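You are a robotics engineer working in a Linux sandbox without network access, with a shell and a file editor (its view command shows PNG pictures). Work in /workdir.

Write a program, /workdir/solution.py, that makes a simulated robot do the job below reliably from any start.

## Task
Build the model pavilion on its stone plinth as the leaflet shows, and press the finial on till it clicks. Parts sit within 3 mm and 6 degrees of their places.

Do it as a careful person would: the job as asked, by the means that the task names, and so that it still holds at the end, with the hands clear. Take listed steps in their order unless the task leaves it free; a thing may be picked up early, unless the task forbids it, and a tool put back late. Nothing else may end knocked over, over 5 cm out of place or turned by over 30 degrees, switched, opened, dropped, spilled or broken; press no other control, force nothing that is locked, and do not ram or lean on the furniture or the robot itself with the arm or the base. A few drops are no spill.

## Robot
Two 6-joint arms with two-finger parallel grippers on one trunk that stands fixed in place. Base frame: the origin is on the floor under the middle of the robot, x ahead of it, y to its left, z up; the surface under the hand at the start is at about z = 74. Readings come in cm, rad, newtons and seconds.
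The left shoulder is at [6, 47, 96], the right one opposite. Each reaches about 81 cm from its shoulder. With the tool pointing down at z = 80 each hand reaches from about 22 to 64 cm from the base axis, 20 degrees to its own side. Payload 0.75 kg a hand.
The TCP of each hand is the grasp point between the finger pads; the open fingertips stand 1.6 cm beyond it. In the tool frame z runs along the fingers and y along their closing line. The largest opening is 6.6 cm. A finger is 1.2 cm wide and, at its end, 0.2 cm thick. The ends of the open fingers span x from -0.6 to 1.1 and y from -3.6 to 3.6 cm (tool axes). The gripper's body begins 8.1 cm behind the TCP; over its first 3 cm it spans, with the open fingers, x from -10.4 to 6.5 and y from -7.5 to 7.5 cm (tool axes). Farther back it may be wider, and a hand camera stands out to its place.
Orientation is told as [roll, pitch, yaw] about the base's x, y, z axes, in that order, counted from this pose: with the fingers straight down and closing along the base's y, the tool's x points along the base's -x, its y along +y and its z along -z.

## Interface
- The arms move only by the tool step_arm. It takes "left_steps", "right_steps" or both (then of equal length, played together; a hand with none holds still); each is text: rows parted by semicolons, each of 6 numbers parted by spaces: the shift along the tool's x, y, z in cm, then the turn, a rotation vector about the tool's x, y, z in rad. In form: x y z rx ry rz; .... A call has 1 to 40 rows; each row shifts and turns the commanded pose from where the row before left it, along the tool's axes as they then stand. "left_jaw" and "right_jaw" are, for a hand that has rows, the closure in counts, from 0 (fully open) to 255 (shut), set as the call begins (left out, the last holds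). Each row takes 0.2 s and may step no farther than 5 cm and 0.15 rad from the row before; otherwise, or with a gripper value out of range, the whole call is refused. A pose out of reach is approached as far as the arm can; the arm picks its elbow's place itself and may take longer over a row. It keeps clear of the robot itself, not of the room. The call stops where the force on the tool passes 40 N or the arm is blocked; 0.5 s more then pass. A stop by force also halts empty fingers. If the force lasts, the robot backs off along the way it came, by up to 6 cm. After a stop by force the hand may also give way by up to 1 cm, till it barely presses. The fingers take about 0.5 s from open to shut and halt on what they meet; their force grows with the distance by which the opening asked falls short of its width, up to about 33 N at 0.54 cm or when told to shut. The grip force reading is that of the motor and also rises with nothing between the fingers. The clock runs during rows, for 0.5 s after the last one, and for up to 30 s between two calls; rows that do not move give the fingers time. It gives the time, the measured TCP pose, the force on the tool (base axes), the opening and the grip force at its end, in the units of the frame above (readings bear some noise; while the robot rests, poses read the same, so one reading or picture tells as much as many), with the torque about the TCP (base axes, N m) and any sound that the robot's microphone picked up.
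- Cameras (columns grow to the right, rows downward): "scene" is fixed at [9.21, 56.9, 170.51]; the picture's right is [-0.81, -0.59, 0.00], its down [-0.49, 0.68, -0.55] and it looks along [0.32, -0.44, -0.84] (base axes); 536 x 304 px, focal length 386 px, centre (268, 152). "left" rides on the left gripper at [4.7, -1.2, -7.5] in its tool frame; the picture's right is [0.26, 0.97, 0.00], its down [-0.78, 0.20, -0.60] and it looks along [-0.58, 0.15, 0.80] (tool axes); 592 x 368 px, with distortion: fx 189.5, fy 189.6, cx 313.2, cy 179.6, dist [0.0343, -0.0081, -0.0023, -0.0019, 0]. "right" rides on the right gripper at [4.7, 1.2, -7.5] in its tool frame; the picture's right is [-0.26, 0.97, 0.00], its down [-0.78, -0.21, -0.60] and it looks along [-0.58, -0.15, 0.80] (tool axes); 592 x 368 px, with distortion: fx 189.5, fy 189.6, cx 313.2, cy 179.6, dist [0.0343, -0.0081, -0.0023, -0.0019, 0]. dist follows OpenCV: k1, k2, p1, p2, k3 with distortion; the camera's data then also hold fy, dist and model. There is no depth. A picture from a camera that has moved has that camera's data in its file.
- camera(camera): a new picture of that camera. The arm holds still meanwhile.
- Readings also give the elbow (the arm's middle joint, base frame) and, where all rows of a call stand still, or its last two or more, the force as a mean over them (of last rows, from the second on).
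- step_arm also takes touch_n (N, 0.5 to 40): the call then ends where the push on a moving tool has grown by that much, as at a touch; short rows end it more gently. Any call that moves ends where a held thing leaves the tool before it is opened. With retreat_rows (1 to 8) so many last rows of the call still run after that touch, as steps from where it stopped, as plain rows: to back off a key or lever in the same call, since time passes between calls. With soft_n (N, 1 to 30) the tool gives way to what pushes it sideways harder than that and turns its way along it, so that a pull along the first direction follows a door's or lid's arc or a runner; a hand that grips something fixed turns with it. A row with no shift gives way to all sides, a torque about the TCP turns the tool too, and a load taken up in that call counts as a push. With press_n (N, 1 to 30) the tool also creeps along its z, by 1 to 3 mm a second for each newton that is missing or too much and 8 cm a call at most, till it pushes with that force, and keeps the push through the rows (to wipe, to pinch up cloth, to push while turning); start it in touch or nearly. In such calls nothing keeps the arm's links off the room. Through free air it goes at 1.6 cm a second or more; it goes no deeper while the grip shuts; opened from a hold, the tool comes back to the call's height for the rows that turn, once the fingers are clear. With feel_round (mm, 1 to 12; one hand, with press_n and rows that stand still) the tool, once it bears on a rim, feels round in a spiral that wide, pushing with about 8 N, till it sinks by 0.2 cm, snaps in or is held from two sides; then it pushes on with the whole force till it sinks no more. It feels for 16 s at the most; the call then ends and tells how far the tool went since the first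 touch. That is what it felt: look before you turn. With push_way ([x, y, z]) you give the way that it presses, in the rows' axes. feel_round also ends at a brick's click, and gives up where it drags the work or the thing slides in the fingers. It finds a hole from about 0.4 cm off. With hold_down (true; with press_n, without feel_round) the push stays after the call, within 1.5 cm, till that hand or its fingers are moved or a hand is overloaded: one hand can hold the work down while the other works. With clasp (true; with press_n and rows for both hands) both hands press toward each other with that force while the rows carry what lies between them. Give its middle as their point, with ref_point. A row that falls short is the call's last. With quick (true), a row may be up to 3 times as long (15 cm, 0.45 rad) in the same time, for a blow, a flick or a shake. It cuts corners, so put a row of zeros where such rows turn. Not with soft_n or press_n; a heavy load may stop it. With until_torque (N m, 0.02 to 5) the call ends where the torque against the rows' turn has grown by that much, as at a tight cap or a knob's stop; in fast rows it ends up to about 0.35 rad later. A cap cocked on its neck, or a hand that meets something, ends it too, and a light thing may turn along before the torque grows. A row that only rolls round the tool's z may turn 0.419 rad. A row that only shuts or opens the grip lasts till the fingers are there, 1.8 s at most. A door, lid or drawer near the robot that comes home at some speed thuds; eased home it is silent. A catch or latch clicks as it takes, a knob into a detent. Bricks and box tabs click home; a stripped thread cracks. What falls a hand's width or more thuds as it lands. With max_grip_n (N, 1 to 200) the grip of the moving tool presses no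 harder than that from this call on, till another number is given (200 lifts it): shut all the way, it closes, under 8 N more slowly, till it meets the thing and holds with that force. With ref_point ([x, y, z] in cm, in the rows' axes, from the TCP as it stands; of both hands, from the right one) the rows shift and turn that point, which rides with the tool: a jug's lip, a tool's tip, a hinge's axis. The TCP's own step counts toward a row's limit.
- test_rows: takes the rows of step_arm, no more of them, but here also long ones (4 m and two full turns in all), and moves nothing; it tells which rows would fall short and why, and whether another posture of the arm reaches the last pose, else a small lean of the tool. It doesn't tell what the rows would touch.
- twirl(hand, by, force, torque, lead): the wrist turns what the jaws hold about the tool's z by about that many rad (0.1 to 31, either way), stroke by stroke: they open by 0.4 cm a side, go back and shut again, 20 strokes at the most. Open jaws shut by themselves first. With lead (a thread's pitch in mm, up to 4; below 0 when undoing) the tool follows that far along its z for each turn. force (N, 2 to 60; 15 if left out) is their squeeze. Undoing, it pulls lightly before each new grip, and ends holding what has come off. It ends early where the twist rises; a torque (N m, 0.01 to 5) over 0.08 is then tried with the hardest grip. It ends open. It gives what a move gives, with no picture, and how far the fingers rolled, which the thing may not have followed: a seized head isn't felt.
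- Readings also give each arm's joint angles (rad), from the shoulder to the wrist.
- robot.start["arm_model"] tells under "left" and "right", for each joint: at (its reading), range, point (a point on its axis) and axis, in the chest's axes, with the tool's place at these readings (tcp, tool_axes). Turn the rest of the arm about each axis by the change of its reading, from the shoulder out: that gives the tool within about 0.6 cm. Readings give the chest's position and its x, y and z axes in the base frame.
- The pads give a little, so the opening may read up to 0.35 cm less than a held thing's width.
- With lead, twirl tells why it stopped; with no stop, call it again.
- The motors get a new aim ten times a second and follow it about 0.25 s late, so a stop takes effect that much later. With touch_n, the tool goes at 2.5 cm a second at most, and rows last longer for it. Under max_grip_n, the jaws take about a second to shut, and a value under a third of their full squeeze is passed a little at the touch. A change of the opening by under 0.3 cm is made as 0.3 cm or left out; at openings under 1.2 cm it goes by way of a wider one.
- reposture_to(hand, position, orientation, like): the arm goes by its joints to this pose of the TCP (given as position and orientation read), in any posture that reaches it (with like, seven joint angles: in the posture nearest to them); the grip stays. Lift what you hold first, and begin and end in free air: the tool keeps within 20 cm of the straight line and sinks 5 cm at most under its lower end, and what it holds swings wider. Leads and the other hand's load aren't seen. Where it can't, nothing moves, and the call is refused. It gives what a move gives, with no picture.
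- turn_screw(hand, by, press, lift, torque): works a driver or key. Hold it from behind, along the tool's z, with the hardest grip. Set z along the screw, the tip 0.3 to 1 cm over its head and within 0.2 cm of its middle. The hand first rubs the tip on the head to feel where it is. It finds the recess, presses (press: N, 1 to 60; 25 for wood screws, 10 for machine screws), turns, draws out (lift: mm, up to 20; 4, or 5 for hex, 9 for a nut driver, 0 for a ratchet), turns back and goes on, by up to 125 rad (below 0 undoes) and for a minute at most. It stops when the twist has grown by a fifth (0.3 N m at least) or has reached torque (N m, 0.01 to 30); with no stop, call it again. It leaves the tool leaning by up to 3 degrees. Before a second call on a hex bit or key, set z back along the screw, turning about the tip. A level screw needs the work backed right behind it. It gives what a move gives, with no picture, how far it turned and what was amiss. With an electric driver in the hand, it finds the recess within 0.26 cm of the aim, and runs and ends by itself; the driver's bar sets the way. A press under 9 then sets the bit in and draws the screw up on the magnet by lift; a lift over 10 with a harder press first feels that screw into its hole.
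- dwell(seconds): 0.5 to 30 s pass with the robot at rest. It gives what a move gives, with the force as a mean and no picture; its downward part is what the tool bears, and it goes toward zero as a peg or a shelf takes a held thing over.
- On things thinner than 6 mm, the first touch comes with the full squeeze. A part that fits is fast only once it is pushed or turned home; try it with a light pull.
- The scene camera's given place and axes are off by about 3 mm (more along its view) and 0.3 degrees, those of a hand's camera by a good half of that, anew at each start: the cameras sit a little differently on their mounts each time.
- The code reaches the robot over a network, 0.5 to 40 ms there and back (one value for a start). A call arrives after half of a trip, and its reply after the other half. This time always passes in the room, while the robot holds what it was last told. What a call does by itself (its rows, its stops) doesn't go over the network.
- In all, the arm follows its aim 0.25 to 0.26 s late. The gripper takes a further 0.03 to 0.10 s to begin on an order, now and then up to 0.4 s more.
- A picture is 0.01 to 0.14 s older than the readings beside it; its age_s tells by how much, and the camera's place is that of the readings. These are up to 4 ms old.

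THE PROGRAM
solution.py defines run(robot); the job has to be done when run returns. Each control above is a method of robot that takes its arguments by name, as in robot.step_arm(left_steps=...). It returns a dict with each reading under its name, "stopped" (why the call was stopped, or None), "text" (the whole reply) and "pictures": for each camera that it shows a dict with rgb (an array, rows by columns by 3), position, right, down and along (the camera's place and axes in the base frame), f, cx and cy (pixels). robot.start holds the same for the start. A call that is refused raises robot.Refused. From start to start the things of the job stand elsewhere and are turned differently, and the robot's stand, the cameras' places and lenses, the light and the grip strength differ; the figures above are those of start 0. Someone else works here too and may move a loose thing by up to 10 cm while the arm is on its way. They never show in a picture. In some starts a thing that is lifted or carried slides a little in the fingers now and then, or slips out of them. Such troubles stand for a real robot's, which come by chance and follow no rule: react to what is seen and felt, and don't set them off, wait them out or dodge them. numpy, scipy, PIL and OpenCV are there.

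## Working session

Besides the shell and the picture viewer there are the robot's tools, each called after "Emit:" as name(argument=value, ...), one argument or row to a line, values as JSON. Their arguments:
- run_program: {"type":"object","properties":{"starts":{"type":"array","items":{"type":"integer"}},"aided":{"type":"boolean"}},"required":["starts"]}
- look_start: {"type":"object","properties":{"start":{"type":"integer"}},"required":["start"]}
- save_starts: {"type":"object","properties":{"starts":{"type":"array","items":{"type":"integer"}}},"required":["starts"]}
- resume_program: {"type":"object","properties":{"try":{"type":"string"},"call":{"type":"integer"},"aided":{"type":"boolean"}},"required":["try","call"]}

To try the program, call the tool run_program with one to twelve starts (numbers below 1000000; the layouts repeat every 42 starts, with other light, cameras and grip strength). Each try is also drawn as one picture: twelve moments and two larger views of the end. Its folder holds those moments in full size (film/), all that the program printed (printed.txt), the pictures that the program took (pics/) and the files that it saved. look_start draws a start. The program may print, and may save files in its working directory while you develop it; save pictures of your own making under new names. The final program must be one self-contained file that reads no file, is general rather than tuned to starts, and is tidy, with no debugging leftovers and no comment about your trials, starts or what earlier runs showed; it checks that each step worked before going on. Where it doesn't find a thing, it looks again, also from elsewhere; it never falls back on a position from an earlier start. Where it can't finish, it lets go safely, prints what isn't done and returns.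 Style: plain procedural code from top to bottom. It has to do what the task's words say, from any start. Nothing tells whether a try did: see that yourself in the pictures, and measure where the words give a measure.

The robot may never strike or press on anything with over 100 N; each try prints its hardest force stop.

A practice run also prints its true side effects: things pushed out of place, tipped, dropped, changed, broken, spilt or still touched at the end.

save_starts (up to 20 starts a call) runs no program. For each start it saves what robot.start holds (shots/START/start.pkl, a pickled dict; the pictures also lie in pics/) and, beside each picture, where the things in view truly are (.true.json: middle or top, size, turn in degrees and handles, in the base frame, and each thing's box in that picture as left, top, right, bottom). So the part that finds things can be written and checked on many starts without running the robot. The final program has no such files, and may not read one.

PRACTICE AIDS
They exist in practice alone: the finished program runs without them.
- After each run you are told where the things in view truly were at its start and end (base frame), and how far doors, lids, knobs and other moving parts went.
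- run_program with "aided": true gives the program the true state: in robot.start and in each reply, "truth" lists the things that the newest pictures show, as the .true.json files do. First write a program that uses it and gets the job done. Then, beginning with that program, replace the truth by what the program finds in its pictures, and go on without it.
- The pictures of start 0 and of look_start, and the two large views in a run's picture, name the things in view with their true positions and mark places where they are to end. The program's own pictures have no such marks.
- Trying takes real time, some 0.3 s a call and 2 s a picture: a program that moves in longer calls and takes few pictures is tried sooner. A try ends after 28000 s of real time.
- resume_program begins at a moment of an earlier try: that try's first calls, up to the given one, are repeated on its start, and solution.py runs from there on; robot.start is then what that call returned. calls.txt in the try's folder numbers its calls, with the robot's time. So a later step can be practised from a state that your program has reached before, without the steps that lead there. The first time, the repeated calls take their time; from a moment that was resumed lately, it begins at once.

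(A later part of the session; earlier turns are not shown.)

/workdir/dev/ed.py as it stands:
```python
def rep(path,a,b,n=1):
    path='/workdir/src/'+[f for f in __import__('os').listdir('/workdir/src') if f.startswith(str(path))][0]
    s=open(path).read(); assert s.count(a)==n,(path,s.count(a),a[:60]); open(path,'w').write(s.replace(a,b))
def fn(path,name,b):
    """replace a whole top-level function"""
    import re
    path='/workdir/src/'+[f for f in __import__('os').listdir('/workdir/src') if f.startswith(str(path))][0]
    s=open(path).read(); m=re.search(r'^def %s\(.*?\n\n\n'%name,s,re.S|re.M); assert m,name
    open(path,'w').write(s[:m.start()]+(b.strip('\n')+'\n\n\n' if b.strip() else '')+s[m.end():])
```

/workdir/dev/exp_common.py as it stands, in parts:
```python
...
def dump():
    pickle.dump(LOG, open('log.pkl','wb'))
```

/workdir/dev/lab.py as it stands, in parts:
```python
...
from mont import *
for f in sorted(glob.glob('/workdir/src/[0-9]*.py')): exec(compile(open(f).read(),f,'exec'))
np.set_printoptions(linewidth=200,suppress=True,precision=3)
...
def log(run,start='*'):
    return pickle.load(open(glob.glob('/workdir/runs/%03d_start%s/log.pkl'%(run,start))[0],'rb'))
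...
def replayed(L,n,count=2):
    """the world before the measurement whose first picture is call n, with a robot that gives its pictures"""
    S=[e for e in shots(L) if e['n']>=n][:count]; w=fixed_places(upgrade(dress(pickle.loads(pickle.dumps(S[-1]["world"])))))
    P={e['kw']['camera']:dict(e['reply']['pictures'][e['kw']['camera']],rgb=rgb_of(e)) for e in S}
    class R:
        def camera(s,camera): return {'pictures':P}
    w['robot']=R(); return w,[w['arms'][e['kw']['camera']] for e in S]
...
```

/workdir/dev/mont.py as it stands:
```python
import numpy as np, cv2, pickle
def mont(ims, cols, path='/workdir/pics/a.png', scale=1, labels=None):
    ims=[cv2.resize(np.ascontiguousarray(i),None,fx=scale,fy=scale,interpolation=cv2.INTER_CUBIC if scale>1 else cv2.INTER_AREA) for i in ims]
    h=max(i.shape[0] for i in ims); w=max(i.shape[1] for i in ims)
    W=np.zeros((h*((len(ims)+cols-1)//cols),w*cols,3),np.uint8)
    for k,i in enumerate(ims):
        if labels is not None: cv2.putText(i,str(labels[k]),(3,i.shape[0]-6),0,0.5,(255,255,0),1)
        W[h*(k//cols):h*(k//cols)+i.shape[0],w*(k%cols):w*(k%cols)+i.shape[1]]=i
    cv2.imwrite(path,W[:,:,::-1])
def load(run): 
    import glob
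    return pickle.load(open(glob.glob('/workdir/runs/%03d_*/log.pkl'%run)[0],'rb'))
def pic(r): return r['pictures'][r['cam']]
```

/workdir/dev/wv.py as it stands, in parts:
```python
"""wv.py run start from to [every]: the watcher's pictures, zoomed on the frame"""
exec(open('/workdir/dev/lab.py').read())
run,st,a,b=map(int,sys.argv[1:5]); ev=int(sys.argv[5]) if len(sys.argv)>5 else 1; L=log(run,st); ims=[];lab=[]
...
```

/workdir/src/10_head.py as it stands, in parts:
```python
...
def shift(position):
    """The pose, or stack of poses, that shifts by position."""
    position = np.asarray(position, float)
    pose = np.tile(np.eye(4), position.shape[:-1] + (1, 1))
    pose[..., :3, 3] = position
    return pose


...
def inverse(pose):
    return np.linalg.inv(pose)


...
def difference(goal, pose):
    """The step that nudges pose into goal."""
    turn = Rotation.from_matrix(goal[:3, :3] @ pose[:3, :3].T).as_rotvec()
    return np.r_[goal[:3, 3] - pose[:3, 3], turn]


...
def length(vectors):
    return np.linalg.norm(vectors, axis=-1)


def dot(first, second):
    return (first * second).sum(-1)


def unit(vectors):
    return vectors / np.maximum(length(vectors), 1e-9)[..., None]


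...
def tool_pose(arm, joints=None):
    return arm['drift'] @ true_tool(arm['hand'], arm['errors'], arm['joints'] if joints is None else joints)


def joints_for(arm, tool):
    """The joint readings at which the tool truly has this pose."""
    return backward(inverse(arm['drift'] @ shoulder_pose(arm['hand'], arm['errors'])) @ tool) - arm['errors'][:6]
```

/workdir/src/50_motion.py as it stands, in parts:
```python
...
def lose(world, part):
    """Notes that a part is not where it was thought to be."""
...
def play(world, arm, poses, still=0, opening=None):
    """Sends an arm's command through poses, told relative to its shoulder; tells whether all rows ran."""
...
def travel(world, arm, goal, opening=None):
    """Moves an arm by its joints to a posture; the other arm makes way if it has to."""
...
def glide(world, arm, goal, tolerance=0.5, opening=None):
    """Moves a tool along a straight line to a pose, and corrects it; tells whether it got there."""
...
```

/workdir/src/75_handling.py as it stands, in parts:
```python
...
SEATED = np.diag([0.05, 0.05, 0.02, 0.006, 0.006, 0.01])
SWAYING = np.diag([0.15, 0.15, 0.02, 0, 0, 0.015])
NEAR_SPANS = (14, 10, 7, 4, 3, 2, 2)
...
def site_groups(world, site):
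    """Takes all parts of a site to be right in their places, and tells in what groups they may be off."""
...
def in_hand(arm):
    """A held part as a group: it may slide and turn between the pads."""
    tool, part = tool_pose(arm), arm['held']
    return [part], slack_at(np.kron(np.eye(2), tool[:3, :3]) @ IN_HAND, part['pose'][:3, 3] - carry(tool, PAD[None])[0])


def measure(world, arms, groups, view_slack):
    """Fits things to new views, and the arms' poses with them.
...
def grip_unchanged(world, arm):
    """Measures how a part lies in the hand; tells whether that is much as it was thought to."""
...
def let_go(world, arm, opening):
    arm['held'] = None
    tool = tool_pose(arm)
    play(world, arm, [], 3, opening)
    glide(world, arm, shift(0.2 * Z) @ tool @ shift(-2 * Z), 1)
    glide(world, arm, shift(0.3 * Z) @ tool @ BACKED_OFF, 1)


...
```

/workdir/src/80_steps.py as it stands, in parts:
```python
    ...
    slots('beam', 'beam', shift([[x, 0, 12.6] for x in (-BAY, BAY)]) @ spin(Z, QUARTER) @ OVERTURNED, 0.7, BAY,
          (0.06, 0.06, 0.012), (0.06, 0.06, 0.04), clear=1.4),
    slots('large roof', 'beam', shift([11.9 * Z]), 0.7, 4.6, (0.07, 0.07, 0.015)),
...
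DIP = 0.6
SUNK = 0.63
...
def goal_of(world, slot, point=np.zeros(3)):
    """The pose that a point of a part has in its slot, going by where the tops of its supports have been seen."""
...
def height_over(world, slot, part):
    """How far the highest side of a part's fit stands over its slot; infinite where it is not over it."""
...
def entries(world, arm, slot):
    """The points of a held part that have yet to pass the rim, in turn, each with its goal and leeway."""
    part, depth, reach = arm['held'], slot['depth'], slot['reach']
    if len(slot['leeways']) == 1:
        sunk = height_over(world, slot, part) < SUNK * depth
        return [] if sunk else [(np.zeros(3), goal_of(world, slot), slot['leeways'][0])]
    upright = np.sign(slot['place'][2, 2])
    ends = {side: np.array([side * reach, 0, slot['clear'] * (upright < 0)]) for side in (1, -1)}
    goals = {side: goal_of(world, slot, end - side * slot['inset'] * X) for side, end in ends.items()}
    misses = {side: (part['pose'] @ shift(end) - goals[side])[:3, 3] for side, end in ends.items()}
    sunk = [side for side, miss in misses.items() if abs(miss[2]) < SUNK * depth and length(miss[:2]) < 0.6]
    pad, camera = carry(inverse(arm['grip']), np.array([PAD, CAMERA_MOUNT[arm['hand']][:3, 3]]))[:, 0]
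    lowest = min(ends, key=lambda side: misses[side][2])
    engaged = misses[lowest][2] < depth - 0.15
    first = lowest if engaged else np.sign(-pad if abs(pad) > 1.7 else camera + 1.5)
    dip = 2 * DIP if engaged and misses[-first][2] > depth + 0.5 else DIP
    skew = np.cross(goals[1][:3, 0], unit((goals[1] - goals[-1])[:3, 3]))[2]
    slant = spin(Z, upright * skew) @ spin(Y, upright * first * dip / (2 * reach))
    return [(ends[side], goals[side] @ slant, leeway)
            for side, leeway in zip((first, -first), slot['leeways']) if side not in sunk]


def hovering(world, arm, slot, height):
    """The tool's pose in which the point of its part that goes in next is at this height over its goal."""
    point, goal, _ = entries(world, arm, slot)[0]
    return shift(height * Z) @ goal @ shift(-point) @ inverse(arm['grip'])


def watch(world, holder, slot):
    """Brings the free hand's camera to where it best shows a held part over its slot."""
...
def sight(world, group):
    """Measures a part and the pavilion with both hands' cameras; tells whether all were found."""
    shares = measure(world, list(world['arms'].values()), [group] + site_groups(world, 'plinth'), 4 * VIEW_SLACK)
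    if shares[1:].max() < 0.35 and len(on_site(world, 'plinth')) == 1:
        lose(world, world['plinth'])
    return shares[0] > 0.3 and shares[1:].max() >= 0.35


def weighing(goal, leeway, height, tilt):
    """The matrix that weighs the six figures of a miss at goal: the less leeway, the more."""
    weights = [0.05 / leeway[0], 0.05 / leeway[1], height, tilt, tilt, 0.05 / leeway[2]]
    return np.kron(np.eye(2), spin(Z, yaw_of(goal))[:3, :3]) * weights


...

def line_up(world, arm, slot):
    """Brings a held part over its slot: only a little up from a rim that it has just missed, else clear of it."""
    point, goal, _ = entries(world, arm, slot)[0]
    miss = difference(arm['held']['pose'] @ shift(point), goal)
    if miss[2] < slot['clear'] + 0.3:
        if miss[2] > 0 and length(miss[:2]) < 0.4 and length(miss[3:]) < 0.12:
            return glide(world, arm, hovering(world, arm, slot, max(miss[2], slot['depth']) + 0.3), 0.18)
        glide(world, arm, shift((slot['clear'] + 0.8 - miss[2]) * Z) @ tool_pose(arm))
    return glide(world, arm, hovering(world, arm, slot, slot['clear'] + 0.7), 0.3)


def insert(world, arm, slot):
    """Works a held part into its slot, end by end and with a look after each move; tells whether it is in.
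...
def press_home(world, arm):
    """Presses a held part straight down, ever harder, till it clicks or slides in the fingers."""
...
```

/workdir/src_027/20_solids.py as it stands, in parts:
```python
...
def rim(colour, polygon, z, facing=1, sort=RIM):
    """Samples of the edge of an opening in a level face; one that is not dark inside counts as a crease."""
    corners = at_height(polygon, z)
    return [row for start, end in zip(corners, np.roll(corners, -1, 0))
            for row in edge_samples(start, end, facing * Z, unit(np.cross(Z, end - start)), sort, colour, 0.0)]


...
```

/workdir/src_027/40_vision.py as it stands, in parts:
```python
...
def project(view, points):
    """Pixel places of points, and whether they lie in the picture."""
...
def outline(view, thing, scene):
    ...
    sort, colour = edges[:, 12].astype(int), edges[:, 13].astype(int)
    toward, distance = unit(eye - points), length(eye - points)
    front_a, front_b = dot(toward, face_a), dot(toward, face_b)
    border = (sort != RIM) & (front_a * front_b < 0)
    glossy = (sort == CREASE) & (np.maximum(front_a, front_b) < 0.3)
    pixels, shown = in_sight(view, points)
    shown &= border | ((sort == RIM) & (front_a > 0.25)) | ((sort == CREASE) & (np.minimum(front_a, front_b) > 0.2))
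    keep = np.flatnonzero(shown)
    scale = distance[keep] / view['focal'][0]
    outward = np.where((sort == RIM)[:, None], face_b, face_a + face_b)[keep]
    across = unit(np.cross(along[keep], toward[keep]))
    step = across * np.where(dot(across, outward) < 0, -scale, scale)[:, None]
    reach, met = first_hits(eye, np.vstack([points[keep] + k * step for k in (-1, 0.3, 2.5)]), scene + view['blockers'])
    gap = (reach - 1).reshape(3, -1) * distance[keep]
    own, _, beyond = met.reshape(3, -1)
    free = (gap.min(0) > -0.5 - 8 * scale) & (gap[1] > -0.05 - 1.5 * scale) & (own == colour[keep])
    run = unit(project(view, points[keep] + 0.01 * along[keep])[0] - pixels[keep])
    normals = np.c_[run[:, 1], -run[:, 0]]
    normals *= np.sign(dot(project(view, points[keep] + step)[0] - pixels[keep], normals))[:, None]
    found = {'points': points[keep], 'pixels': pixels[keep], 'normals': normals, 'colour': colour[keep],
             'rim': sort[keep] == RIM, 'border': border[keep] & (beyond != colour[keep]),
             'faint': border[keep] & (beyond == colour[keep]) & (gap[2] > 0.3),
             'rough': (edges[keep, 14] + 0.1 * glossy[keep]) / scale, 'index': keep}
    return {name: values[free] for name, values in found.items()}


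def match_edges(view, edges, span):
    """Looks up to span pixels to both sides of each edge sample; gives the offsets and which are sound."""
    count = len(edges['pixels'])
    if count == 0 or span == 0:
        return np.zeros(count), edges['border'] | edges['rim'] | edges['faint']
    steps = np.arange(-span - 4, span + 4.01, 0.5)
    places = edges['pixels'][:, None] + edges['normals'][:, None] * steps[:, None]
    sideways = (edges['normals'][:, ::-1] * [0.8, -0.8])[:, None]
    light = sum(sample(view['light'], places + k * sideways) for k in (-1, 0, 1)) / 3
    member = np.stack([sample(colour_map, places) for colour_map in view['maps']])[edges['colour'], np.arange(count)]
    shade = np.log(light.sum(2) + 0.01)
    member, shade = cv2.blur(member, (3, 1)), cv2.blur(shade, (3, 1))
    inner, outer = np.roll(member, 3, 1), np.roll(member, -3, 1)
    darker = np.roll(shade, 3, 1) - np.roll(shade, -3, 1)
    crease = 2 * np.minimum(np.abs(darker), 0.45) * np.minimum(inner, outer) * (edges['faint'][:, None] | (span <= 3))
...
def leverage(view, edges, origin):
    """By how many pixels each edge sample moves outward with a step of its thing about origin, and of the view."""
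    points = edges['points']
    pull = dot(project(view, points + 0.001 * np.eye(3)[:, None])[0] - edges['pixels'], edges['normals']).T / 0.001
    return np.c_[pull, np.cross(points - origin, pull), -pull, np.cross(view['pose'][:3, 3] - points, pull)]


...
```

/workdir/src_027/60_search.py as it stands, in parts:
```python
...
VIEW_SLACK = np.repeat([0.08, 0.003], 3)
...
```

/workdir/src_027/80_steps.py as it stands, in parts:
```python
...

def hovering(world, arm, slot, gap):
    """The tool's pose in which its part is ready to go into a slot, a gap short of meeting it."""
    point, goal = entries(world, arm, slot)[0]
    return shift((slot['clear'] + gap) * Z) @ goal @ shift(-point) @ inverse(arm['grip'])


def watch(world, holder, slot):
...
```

```bash
cd /workdir/dev; cp -r ../src /tmp/src_028; cat > e.py <<'E'
from ed import *
fn(80,'slots','''
def slots(kind, support, places, depth, reach, *leeways, inset=0.0):
    """The places on the plinth that one of the leaflet's steps fills.

    A part goes depth into its support, and its fit reaches out by reach. A leeway tells by how much it may
    miss along x, along y and in turn as it passes the rim. A part with two leeways goes in one end after
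    the other, each aimed inset toward the middle.
    """
    return [{'kind': kind, 'support': support, 'place': place, 'depth': depth, 'reach': reach,
             'leeways': np.array(leeways), 'inset': inset} for place in places]
''')
rep(80,"(0.06, 0.06, 0.012), (0.06, 0.06, 0.04), clear=1.4)","(0.045, 0.12, 0.015), (0.045, 0.15, 0.04))")
rep(80,"slot['clear'] * (upright < 0)","2 * depth * (upright < 0)")
rep(80,"""    engaged = misses[lowest][2] < depth - 0.15
    first = lowest if engaged else np.sign(-pad if abs(pad) > 1.7 else camera + 1.5)
    dip = 2 * DIP if engaged and misses[-first][2] > depth + 0.5 else DIP
""","""    first = lowest if misses[lowest][2] < depth - 0.15 else np.sign(-pad if abs(pad) > 1.7 else camera + 1.5)
""")
rep(80,"first * dip /","first * DIP /")
rep(80,"if abs(miss[2]) < SUNK * depth and length(miss[:2]) < 0.6]","if -1 < miss[2] < SUNK * depth and length(miss[:2]) < 0.6]")
fn(80,'line_up','''
def line_up(world, arm, slot):
    """Brings a held part over its slot: only a little up from a rim that it has just missed, else clear of it."""
    point, goal, _ = entries(world, arm, slot)[0]
    miss = difference(arm['held']['pose'] @ shift(point), goal)
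    if miss[2] < slot['depth'] + 0.45:
        if miss[2] > 0 and length(miss[:2]) < 0.5 and length(miss[3:]) < 0.12:
            return glide(world, arm, hovering(world, arm, slot, 0.3), 0.18)
        glide(world, arm, shift((slot['depth'] + 0.8 - miss[2]) * Z) @ tool_pose(arm))
    return glide(world, arm, hovering(world, arm, slot, 0.7), 0.3)
''')
fn(80,'hovering','''
def hovering(world, arm, slot, gap):
    """The tool's pose in which the point of its part that goes in next is a gap over the rim."""
    point, goal, _ = entries(world, arm, slot)[0]
    return shift((slot['depth'] + gap) * Z) @ goal @ shift(-point) @ inverse(arm['grip'])
''')
fn(80,'seat','''
def sits(world, part, slot):
    """Looks whether a part that has been let go sits in its slot."""
    part['pose'] = goal_of(world, slot)
    return sight(world, ([part], LET_GO)) and height_over(world, slot, part) < 0.3


def slide_home(world, arm, slot):
    """Lets a beam lie loose between the fingers, and pushes it along the lower ones till it drops into their notches."""
    part, goal = arm['held'], goal_of(world, slot)
    outward = unit((goal - world['plinth']['pose'])[:3, 3] * [1, 1, 0])
    tool = shift(slot['depth'] * Z) @ goal @ inverse(arm['grip'])
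    arm['held'] = None
    play(world, arm, [], 3, arm['width'] + 0.65)
    for beyond in 0.5, 0.85, 1.2:
        glide(world, arm, shift(beyond * outward) @ tool, 0.2)
        glide(world, arm, tool, 0.2)
        if sits(world, part, slot):
            break


def seat(world, arm, slot):
    """Puts a held part into its slot; once it is in, lets go and looks how it sits.

    An upper beam is first set astride the lower ones, a little short of their notches.
    """
    part, astride = arm['held'], slot['kind'] == slot['support']
    aim = dict(slot, place=shift(astride * np.r_[-0.06 * slot['place'][:2, 3], slot['depth']]) @ slot['place'])
    if not (travel(world, arm, joints_for(arm, hovering(world, arm, aim, 2.5)))
            and grip_unchanged(world, arm) and line_up(world, arm, aim) and watch(world, arm, aim)):
        return
    if not insert(world, arm, aim):
        glide(world, arm, shift((slot['depth'] + 0.8) * Z) @ tool_pose(arm))
        return
    if astride:
        slide_home(world, arm, slot)
    elif part['kind'] == 'finial':
        press_home(world, arm)
    let_go(world, arm, arm['width'] + 1.7)
    if not (sits(world, part, slot) or 'clicked' in part):
        lose(world, part)
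''')
rep(75,"SWAYING =","LET_GO = np.diag([0.27, 0.27, 0.2, 0.045, 0.045, 0.06])\nSWAYING =")
# near edges are matched on a coarser scale
rep(40,"    scale = distance[keep] / view['focal'][0]\n","    zoom = np.maximum(7 / distance[keep], 1)\n    scale = zoom * distance[keep] / view['focal'][0]\n")
rep(40,"'normals': normals, 'colour': colour[keep],","'normals': normals, 'zoom': zoom, 'colour': colour[keep],")
rep(40,"""edges['normals'][:, None] * steps[:, None]""","""edges['normals'][:, None] * np.outer(edges['zoom'], steps)[..., None]""")
rep(40,"""    pull = dot(project(view, points + 0.001 * np.eye(3)[:, None])[0] - edges['pixels'], edges['normals']).T / 0.001
""","""    moved = project(view, points + 0.001 * np.eye(3)[:, None])[0] - edges['pixels']
    pull = (dot(moved, edges['normals']) / edges['zoom']).T / 0.001
""")
E
python3 e.py; grep -n "clear'\]" ../src/*; cat > rp.py <<'E'
"""rp.py tag: replays a sample of two-camera sights; compares with the tag given second"""
exec(open('/workdir/dev/lab.py').read())
if os.environ.get('SRC'):
    for f in sorted(glob.glob(os.environ['SRC']+'/[0-9]*.py')): exec(open(f).read())
note=lambda *a:None
out={}
for run,st,every in (27,3,9),(27,11,5),(27,5,9),(27,17,10),(27,8,12),(28,14,4):
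    L=log(run,st); N=[]; slot=None
    for a,e in zip([x for x in L if x['op']!='note'],[x for x in L if x['op']!='note'][2:]):
        if e['op']=='snap': slot=e['state'][1][1] if e['name']=='seat' else None
        if e['op']=='fit' and a['op']=='camera' and slot and slot['kind']!='finial' and any(x['held'] for x in e['world']['arms'].values()): N.append((e['n'],slot))
    for n,slot in N[::every]:
        w,arms=replayed(L,n-1); arm=[a for a in arms if a['held']][0]; t=time.time()
        sh=measure(w,arms,[in_hand(arm)]+site_groups(w,'plinth'),4*VIEW_SLACK); goal=goal_of(w,slot)
        out[run,st,n,slot['kind']]=np.r_[sh,time.time()-t,difference(arm['held']['pose'],goal)@weighing(goal,[0.005,0.005,5e-5],10,1000)]
pickle.dump(out,open('/tmp/rp_%s.pkl'%sys.argv[1],'wb')); A=np.array(list(out.values()))
print(sys.argv[1],len(A),A[:,:4].mean(0),np.percentile(A[:,:3],10,axis=0))
if sys.argv[2:]:
    while not os.path.exists('/tmp/rp_%s.pkl'%sys.argv[2]): time.sleep(2)
    old=pickle.load(open('/tmp/rp_%s.pkl'%sys.argv[2],'rb'))
    for k in out:
        d=out[k]-old[k]
        if abs(d[:3]).max()>0.12 or length(d[4:7])>0.8: print(*k,old[k][:3].round(2),out[k][:3].round(2),old[k][4:7].round(1),out[k][4:7].round(1))
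E
rm -f /tmp/rp_*.pkl; (SRC=/tmp/src_028 python3 rp.py old &) ; python3 rp.py zoom old
```

```text
old 52 [0.746 0.752 0.834 2.827] [0.425 0.603 0.729]
zoom 52 [0.764 0.768 0.842 2.933] [0.461 0.609 0.734]
27 11 712 beam [0.33 0.74 0.78] [0.43 0.75 0.78] [-0.1  0.2  6.7] [-1.1  0.5  6.8]
27 11 767 beam [0.36 0.73 0.75] [0.44 0.73 0.83] [-0.7 -2.3 20.2] [-2.9  1.4 22.3]
27 11 813 beam [0.35 0.74 0.86] [0.45 0.74 0.88] [ 1.   1.7 23. ] [ 0.3  2.6 23.4]
27 11 929 beam [0.42 0.74 0.85] [0.45 0.74 0.88] [-0.2  0.7 12.1] [-0.9  1.5 12.5]
27 17 727 beam [0.38 0.58 0.43] [0.37 0.61 0.64] [-2.   4.5 23.1] [ 0.7  1.4 20.1]
28 14 278 beam [0.81 0.77 0.8 ] [0.88 0.94 0.81] [-1.   1.1 12.1] [-1.1  1.  12.1]
28 14 357 beam [0.74 0.78 0.79] [0.81 0.92 0.78] [-1.9 -0.3 12.7] [-1.9 -0.3 12.7]
28 14 397 beam [0.73 0.79 0.77] [0.73 0.94 0.77] [ 1.1 -0.1  5.3] [ 0.4 -0.9  5.7]
28 14 466 beam [0.74 0.78 0.8 ] [0.82 0.9  0.8 ] [-2.  -0.5 11.4] [-2.9 -1.3 11.8]
28 14 509 beam [0.7  0.86 0.79] [0.85 0.89 0.79] [-0.5 -0.7 13.7] [-0.7 -1.2 14. ]
```

```bash
cd /workdir; ls; wc -l src/*; cat src/10_head* src/20_solids* src/30_parts*
```

```text
dev
pics
runs
shots
solution.py
src
src_027
start0
  148 src/10_head.py
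   96 src/20_solids.py
  153 src/30_parts.py
  238 src/40_vision.py
  264 src/50_motion.py
  337 src/60_search.py
  159 src/70_grasps.py
  172 src/75_handling.py
  308 src/80_steps.py
   47 src/90_run.py
 1922 total
"""Builds the model pavilion on its plinth with two arms and their hand cameras.

Each arm is first calibrated against the plinth. Every part is then found by its colour and shape,
measured by fitting its edges in the pictures, gripped so that its place can be reached (by way of
the other hand if need be), measured again over its place, lowered in and checked.
Lengths are in cm, angles in rad, and poses are 4 x 4 matrices in the base frame.
"""
import contextlib
import functools
import itertools
import re

import cv2
import numpy as np
from scipy.ndimage import uniform_filter
from scipy.optimize import least_squares
from scipy.spatial import ConvexHull
from scipy.spatial.distance import cdist
from scipy.spatial.transform import Rotation

HANDS = ('left', 'right')
OTHER = {'left': 'right', 'right': 'left'}
SIDE = {'left': 1, 'right': -1}
TABLE_Z = 74.0
WIDE_OPEN = 6.6
X, Y, Z = np.eye(3)
QUARTER = np.pi / 2


# ---------------------------------------------------------------- poses

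def shift(position):
    """The pose, or stack of poses, that shifts by position."""
    position = np.asarray(position, float)
    pose = np.tile(np.eye(4), position.shape[:-1] + (1, 1))
    pose[..., :3, 3] = position
    return pose


def spin(axis, angle):
    """The pose, or stack of poses, that turns about axis by angle."""
    cross = np.zeros((4, 4))
    cross[[2, 0, 1], [1, 2, 0]] = axis
    cross = cross - cross.T
    angle = np.asarray(angle, float)[..., None, None]
    return np.eye(4) + np.sin(angle) * cross + (1 - np.cos(angle)) * (cross @ cross)


def inverse(pose):
    return np.linalg.inv(pose)


def carry(pose, points):
    """Points given in the frame of pose, told in the outer frame."""
    return points @ np.swapaxes(pose[..., :3, :3], -1, -2) + pose[..., None, :3, 3]


def nudged(pose, step):
    """The pose shifted by step[:3] and turned about its own origin by step[3:]."""
    moved = pose.copy()
    moved[:3, :3] = Rotation.from_rotvec(step[3:]).as_matrix() @ pose[:3, :3]
    moved[:3, 3] += step[:3]
    return moved


def difference(goal, pose):
    """The step that nudges pose into goal."""
    turn = Rotation.from_matrix(goal[:3, :3] @ pose[:3, :3].T).as_rotvec()
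    return np.r_[goal[:3, 3] - pose[:3, 3], turn]


def yaw_of(pose):
    return np.arctan2(pose[1, 0], pose[0, 0])


def length(vectors):
    return np.linalg.norm(vectors, axis=-1)


def dot(first, second):
    return (first * second).sum(-1)


def unit(vectors):
    return vectors / np.maximum(length(vectors), 1e-9)[..., None]


def ramp(values, low, high):
    return np.clip((values - low) / (high - low), 0, 1)


# ---------------------------------------------------------------- arm kinematics

SHOULDER = {'left': np.array([6.0, 47.0, 96.0]), 'right': np.array([6.0, -47.0, 96.0])}
UPPER_ARM, FOREARM, HAND_LENGTH, ELBOW_OFFSET = 30.585, 30.0, 19.975, 0.19595
JOINT_SIGN = {'left': np.array([-1, 1, 1, -1, 1, -1]), 'right': np.ones(6)}
CAMERA_MOUNT = {'left': nudged(np.eye(4), [4.68, -1.26, -7.6, -0.5451, -0.4180, 1.2624]),
                'right': nudged(np.eye(4), [4.71, 1.26, -7.5, -0.4475, -0.5824, 1.7567])}


def forward(joints):
    """The tool's pose relative to the shoulder."""
    waist, shoulder, elbow, roll, pitch, twist = np.moveaxis(joints, -1, 0)
    return (spin(Z, waist) @ spin(Y, shoulder + ELBOW_OFFSET) @ shift(UPPER_ARM * Z)
            @ spin(Y, elbow - ELBOW_OFFSET) @ shift(FOREARM * Z)
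            @ spin(Z, roll) @ spin(Y, pitch) @ spin(Z, twist) @ shift(HAND_LENGTH * Z))


def backward(tool):
    """Joint angles for a tool pose relative to the shoulder; the arm is straight where it is too short."""
    wrist = tool[..., :3, 3] - HAND_LENGTH * tool[..., :3, 2]
    cosine = (length(wrist) ** 2 - UPPER_ARM ** 2 - FOREARM ** 2) / (2 * UPPER_ARM * FOREARM)
    bend = np.arccos(np.clip(cosine, -1, 1))
    waist = np.arctan2(wrist[..., 1], wrist[..., 0])
    lean = (np.arctan2(length(wrist[..., :2]), wrist[..., 2])
            - np.arctan2(FOREARM * np.sin(bend), UPPER_ARM + FOREARM * np.cos(bend)))
    rest = spin(Y, -lean - bend) @ spin(Z, -waist) @ tool
    return np.stack([waist, lean - ELBOW_OFFSET, bend + ELBOW_OFFSET,
                     np.arctan2(rest[..., 1, 2], rest[..., 0, 2]), np.arccos(np.clip(rest[..., 2, 2], -1, 1)),
                     np.arctan2(rest[..., 2, 1], -rest[..., 2, 0])], -1)


def shoulder_pose(hand, errors):
    return nudged(shift(SHOULDER[hand]), errors[12:])


def true_tool(hand, errors, joints):
    """The tool's true pose at these joint readings; errors holds those of joints, camera mount and base."""
    return shoulder_pose(hand, errors) @ forward(joints + errors[:6])


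def camera_mount(hand, errors):
    return nudged(CAMERA_MOUNT[hand], errors[6:12])


def camera_pose(hand, errors, joints):
    return true_tool(hand, errors, joints) @ camera_mount(hand, errors)


def tool_pose(arm, joints=None):
    return arm['drift'] @ true_tool(arm['hand'], arm['errors'], arm['joints'] if joints is None else joints)


def joints_for(arm, tool):
    """The joint readings at which the tool truly has this pose."""
    return backward(inverse(arm['drift'] @ shoulder_pose(arm['hand'], arm['errors'])) @ tool) - arm['errors'][:6]


# ---------------------------------------------------------------- shapes

COLOURS = ('red', 'green', 'yellow', 'stone', 'tan', 'gold', 'black')
CREASE, ROUND, RIM = range(3)


def square(half_x, half_y=None):
    return np.array([[1, 1], [-1, 1], [-1, -1], [1, -1]]) * [half_x, half_y or half_x]


def circle(radius, corners=24):
    angles = np.arange(corners) * 2 * np.pi / corners
    return radius * np.c_[np.cos(angles), np.sin(angles)]


def at_height(polygon, z):
    return np.c_[polygon, np.full(len(polygon), z)]


def edge_samples(start, end, face_a, face_b, sort, colour, rough):
    """Rows of: point, direction, the normals of both faces, sort, colour, and the model's roughness."""
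    count = max(1, round(length(end - start) / max(0.3, length(end - start) / 24)))
    return [np.r_[start + (end - start) * (k + 0.5) / count, unit(end - start), face_a, face_b,
                  sort, COLOURS.index(colour), rough] for k in range(count)]


def solid(colour, points, rough=0.0):
    """The convex body around these points, with its faces and samples of its edges."""
    hull = ConvexHull(points)
    edges = []
    for a, (corners, neighbours) in enumerate(zip(hull.simplices, hull.neighbors)):
        for k, b in enumerate(neighbours):
            face_a, face_b = hull.equations[a, :3], hull.equations[b, :3]
            if a < b and face_a @ face_b < 0.9999:
                start, end = points[np.delete(corners, k)]
                edges += edge_samples(start, end, face_a, face_b, ROUND if face_a @ face_b > 0.6 else CREASE,
                                      colour, rough)
    return {'colour': colour, 'points': points[hull.vertices], 'edges': np.array(edges),
            'faces': np.unique(hull.equations.round(6), axis=0)}


def prism(colour, polygon, bottom, top, rough=0.0):
    return solid(colour, np.r_[at_height(polygon, bottom), at_height(polygon, top)], rough)


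def turned(colour, profile, rough=0.0):
    """A convex body of revolution from (height, radius) pairs."""
    return solid(colour, np.vstack([at_height(circle(radius), z) for z, radius in profile]), rough)


def rim(colour, polygon, z, facing=1, sort=RIM):
    """Samples of the edge of an opening in a level face; one that is not dark inside counts as a crease."""
    corners = at_height(polygon, z)
    return [row for start, end in zip(corners, np.roll(corners, -1, 0))
            for row in edge_samples(start, end, facing * Z, unit(np.cross(Z, end - start)), sort, colour, 0.0)]


def body_gaps(body, points):
    """How far points lie outside a convex body, at least."""
    box = length(np.maximum(np.maximum(body['points'].min(0) - points, points - body['points'].max(0)), 0))
    planes = (points @ body['faces'][:, :3].T + body['faces'][:, 3]).max(-1)
    return np.where(planes > 0, np.maximum(planes, box), planes)


def thinned(points, spacing):
    return points[np.unique((points / spacing).round(), axis=0, return_index=True)[1]]


def shape(solids, rims=(), edges=None):
    """A thing made of convex bodies, with the edges that show on its outside."""
    if edges is None:
        edges = np.vstack([body['edges'] for body in solids])
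    for face, next_face in ((6, 9), (9, 6)):
        beside = edges[:, :3] + 0.02 * edges[:, face:face + 3] - 0.01 * edges[:, next_face:next_face + 3]
        edges = edges[np.min([body_gaps(body, beside) for body in solids], 0) >= 0]
    points = np.vstack([body['points'] for body in solids])
    middle = (points.min(0) + points.max(0)) / 2
    return {'solids': solids, 'edges': np.vstack([edges, *rims]), 'points': points, 'middle': middle,
            'radius': length(points - middle).max(),
            'probes': thinned(np.vstack([points] + [body['edges'][:, :3] for body in solids]), 1.2)}


def gaps(points, things, far=6.0):
    """How far points lie outside these things, up to far."""
    flat = points.reshape(-1, 3)
    gap = (np.zeros(points.shape[:-1]) + far).ravel()
    squares = (flat ** 2).sum(1)
    for thing in things:
        middle = middle_of(thing)
        near = np.flatnonzero(squares - 2 * flat @ middle + middle @ middle < (gap + thing['shape']['radius']) ** 2)
        local = (flat[near] - thing['pose'][:3, 3]) @ thing['pose'][:3, :3]
        for body in thing['shape']['solids'] if len(near) else ():
            gap[near] = np.minimum(gap[near], body_gaps(body, local))
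    return gap.reshape(points.shape[:-1])


# ---------------------------------------------------------------- the kit

BAY = 5.5
CORNERS = square(BAY)


def eaves(half, z, lift):
    """Samples of a roof's four eaves, which curve up toward the corners."""
    along = np.linspace(-0.9, 0.9, 25)
    line = np.c_[np.full(25, half), half * along, z + lift * np.abs(along) ** 3]
    return [edge_samples(start, end, 0.05 * turn[:3, 0] + Z, 0.05 * turn[:3, 0] - Z, ROUND, 'yellow', 0.04)[0]
            for turn in spin(Z, QUARTER * np.arange(4))
            for start, end in zip(carry(turn, line), carry(turn, line[1:]))]


def roof(lug, board, sections, lift, crown, rims=()):
    """A roof from the half widths of its lug and board, (height, half width) pairs of its slopes, and its crown."""
    (eave, half), (ridge, _) = sections[0], sections[-1]
    bodies = [prism('green', square(lug), 0, 0.7, 0.1), prism('red', square(board), 0.7, eave), *crown]
    slopes = [solid('yellow', np.r_[at_height(square(wide), low), at_height(square(narrow), high)])
              for (low, wide), (high, narrow) in zip(sections, sections[1:])]
    edges = np.vstack([body['edges'] for body in bodies])
    return shape(bodies + slopes, [*rims, eaves(half, eave, lift)], edges[(edges[:, 2] < eave - 0.1) | (edges[:, 2] > ridge + 0.3)])


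SHAPES = {
    'plinth': shape([prism('stone', square(8.2), 0, 2.4), prism('stone', square(2.8, 0.55) - [0, 8.75], 0, 1.6, 0.1),
                     prism('stone', square(2.8, 1.1) - [0, 9.3], 0, 0.8, 0.1)],
                    [rim('stone', opening, 2.4) for opening in
                     [circle(1.045), square(4.25, 0.35) + [0, BAY], square(0.35, 4.25) + [BAY, 0],
                      square(0.35, 4.25) - [BAY, 0], *(circle(0.845, 16) + corner for corner in CORNERS)]]),
    'leaflet': shape([solid('stone', np.r_[at_height(square(21.2, 0.4), 0),
                                           at_height(square(21.2, 0.4) + [0, 14.7], 25.7)], 0.5)]),
    'rack': shape([prism('tan', square(5.4, 12), 0, 1.8, 0.05)]),
    'table': shape([turned('stone', [(0, 0.92), (0.1, 1.0), (1.35, 1.0), (2.25, 0.7)]),
                    turned('stone', [(2.25, 0.7), (3.05, 1.25)], 0.1), prism('stone', circle(1.88), 3.05, 3.85)]),
    'railing': shape([prism('red', square(4.18, 0.3), 0, 1.5), prism('red', square(4.15, 0.24), 1.5, 3.5),
                      prism('red', square(4.18, 0.3), 3.5, 4.2)]),
    'column': shape([prism('red', circle(0.8), 0, 10.2), turned('tan', [(10.2, 0.345), (11.34, 0.345), (11.5, 0.21)])]),
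    'beam': shape([*(prism('gold', square(0.01, 0.62) + [x, 0], 0.17, 1.23, 0.1) for x in (-7.595, 7.595)),
                   prism('green', square(7.585, 0.8), 0, 0.68), prism('green', square(4.635, 0.8), 0, 1.39),
                   *(prism('green', square(0.61, 0.8) + [x, 0], 0, 1.39) for x in (-6.975, 6.975))],
                  [rim('green', circle(0.433, 16) + [x, 0], z, facing)
                   for x in (-BAY, BAY) for z, facing in ((0.68, 1), (0, -1))]),
    'large roof': roof(4.6, 8.74, [(1.19, 8.75), (2.2, 5.5), (3.9, 2.55)], 0.84, [prism('green', square(2.57), 3.6, 5.2)],
                       [rim('green', square(2.15), 5.2, sort=CREASE)]),
    'lantern': shape([prism('red', square(2.02), 0, 0.75), prism('red', square(2.09), 0.75, 3.8)],
                     [rim('red', square(1.77), 3.8, sort=CREASE)]),
    'small roof': roof(1.7, 5.17, [(1.1, 5.18), (1.9, 3.0), (3.2, 1.0)], 0.56,
                       [prism('green', circle(1.16), 3.0, 4.5), turned('tan', [(4.5, 0.34), (5.22, 0.34), (5.4, 0.21)])]),
    'finial': shape([turned('gold', [(0, 0.88), (0.39, 1.145), (1.26, 1.145), (1.93, 0.47)]),
                     turned('gold', [(1.93, 0.47), (2.27, 0.665), (2.57, 0.665), (3.49, 0.05)])],
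                    [rim('gold', circle(0.38, 12), 0, -1)]),
}
IN_RACK = ([('column', shift([x, y, 0.5])) for x in (-2.8, 2.8) for y in (4.0, 9.6)]
           + [('railing', shift([0, y, 1.0])) for y in (-1.15, -5.65, -10.15)])
SHAPES['rackful'] = shape(SHAPES['rack']['solids'] + [solid('red', carry(place, SHAPES[kind]['solids'][0]['points']))
                                                      for kind, place in IN_RACK])


def make_thing(kind, pose):
    return {'kind': kind, 'shape': SHAPES[kind], 'pose': pose}


def middle_of(thing):
    return thing['pose'][:3, :3] @ thing['shape']['middle'] + thing['pose'][:3, 3]


def among(thing, things):
    return any(thing is other for other in things)


def without(things, *left_out):
    return [thing for thing in things if not among(thing, left_out)]


def rests(kind, turns):
    """The poses in which a thing, turned in each of these ways, lies with its middle over the table's origin."""
    poses = np.array([turn @ shift(-SHAPES[kind]['middle']) for turn in turns])
    poses[:, 2, 3] += TABLE_Z - carry(poses, SHAPES[kind]['points'])[..., 2].min(1)
    return poses


UPRIGHT, ON_SIDE, OVERTURNED = spin(X, QUARTER * np.arange(3))
RESTING = {kind: spin(X, np.radians(tilts)) for kind, tilts in {
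    'table': (0, 70, 180), 'railing': (0, 90), 'column': (0, 90), 'beam': (0,), 'large roof': (0,),
    'lantern': (0, 90), 'small roof': (0,), 'finial': (0, 90), 'plinth': (0,), 'rackful': (0,), 'leaflet': (0,)}.items()}
LOOK_ALIKES = {kind: shift(height * Z) @ turns @ shift(-height * Z) for kind, height, turns in (
    ('plinth', 0, spin(Z, QUARTER * np.arange(4))),
    ('table', 2.3, [UPRIGHT, OVERTURNED]),
    ('railing', 2.1, [UPRIGHT, OVERTURNED]),
    ('column', 5.1, [UPRIGHT, OVERTURNED]),
    ('beam', 0.7, spin(X, QUARTER * np.arange(4))),
    ('lantern', 1.9, np.r_[spin(X, QUARTER * np.arange(4)), spin(Y, [-QUARTER, QUARTER])]),
    ('finial', 1.1, spin(Y, np.arange(6) * np.pi / 3)))}
SEE_THROUGH = {
    'railing': np.array([[x, 0, z] for x in np.linspace(-3.5, 3.5, 29) for z in (2.8, 3.05)]),
    'beam': np.array([[end + x, y, 1.3] for end in (-BAY, BAY) for x in (-0.4, 0, 0.4) for y in (-0.7, 0.7)])}


# ---------------------------------------------------------------- the hands

FINGER_SECTIONS = np.array([  # z, x from, x to, y from and y to, counted from the fingertip's inner edge
    [1.6, -0.15, 0.87, 0.0, 0.2], [-4.2, -2.2, 2.2, 0.45, 2.2], [-5.0, -2.5, 3.0, 0.5, 2.4],
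    [-6.2, -2.5, 3.0, 0.6, 2.5], [-8.0, -2.0, 2.0, 0.6, 2.5]])
FINGER = [np.array([[x, y, z] for z, *spans in pair for x in spans[:2] for y in spans[2:]])
          for pair in zip(FINGER_SECTIONS, FINGER_SECTIONS[1:])]
SHAPES['finger'] = shape([solid('black', corners) for corners in FINGER])
SHAPES['far finger'] = shape([solid('black', corners * [1, -1, 1]) for corners in FINGER])
SHAPES['palm'] = shape([prism('black', square(2.6, 7.5), -10.2, -7), prism('black', square(3.4), -23, -10),
                        prism('black', square(4, 2.3) - [7, 0], -13.6, -8.4),
                        prism('black', square(2, 2.5) + [4.5, 0], -11, -8)])
SHAPES['forearm'] = shape([prism('black', square(3.2), 0, FOREARM)])
SHAPES['room'] = shape([prism('black', square(120), 0, TABLE_Z), prism('black', square(20, 64) - [2.7, 0], 0, 84.5),
                        prism('black', square(20, 80) + [99, 0], 0, 90),
                        *(prism('black', circle(radius, 8) + place[:2], 84, top)
                          for place in SHOULDER.values() for radius, top in ((10.5, 88.5), (7, 100)))])
SHAPES['unseen'] = shape([prism('black', square(120), 0, TABLE_Z + 12)])
ROOM = make_thing('room', np.eye(4))
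PALM_BALLS = np.array([[x, y, -8.9, 2.6] for x in (-1, 1) for y in (-5.8, -2.9, 0, 2.9, 5.8)]
                      + [[x, y, z, radius] for x, z, radius in ((-8.4, -11, 3.3), (4.9, -8.8, 2.1)) for y in (-1, 1)]
                      + [[0, 0, z, 4.6] for z in (-13, -16.5, -20)] + [[-5, 0, -12, 2.2]])


def hand_balls(opening):
    """Centres, in the tool frame, and radii of balls that cover a hand, more amply toward the wrist."""
    balls = []
    for z in (1.48, 1.0, 0.3, -0.6, -1.6, -2.8, -4.2, -5.6):
        back, front, inner, outer = (np.interp(-z, -FINGER_SECTIONS[:, 0], span) for span in FINGER_SECTIONS.T[1:])
        radius = (outer - inner) / 2
        balls += [[x, side * (inner + outer) / 2, z, radius + inner, side / 2]
                  for x in np.linspace(back + radius, front - radius, 3) for side in (1, -1)]
    balls = np.r_[balls, np.pad(PALM_BALLS, ((0, 0), (0, 1)))]
    return balls[:, :3] + np.multiply.outer(opening, np.outer(balls[:, 4], Y)), balls[:, 3]


def hand_things(tool, opening):
    return [make_thing('finger', tool @ shift(Y * opening / 2)), make_thing('far finger', tool @ shift(-Y * opening / 2)),
            make_thing('palm', tool)]


def elbow_pose(arm, joints):
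    waist, shoulder, elbow = np.moveaxis(joints + arm['errors'][:6], -1, 0)[:3]
    return (shift(SHOULDER[arm['hand']]) @ spin(Z, waist) @ spin(Y, shoulder + ELBOW_OFFSET) @ shift(UPPER_ARM * Z)
            @ spin(Y, elbow - ELBOW_OFFSET))


def arm_things(arm, joints=None):
    """An arm's hand and forearm, as things that are in the way."""
    joints = arm['joints'] if joints is None else joints
    return hand_things(tool_pose(arm, joints), arm['width']) + [make_thing('forearm', elbow_pose(arm, joints))]
```

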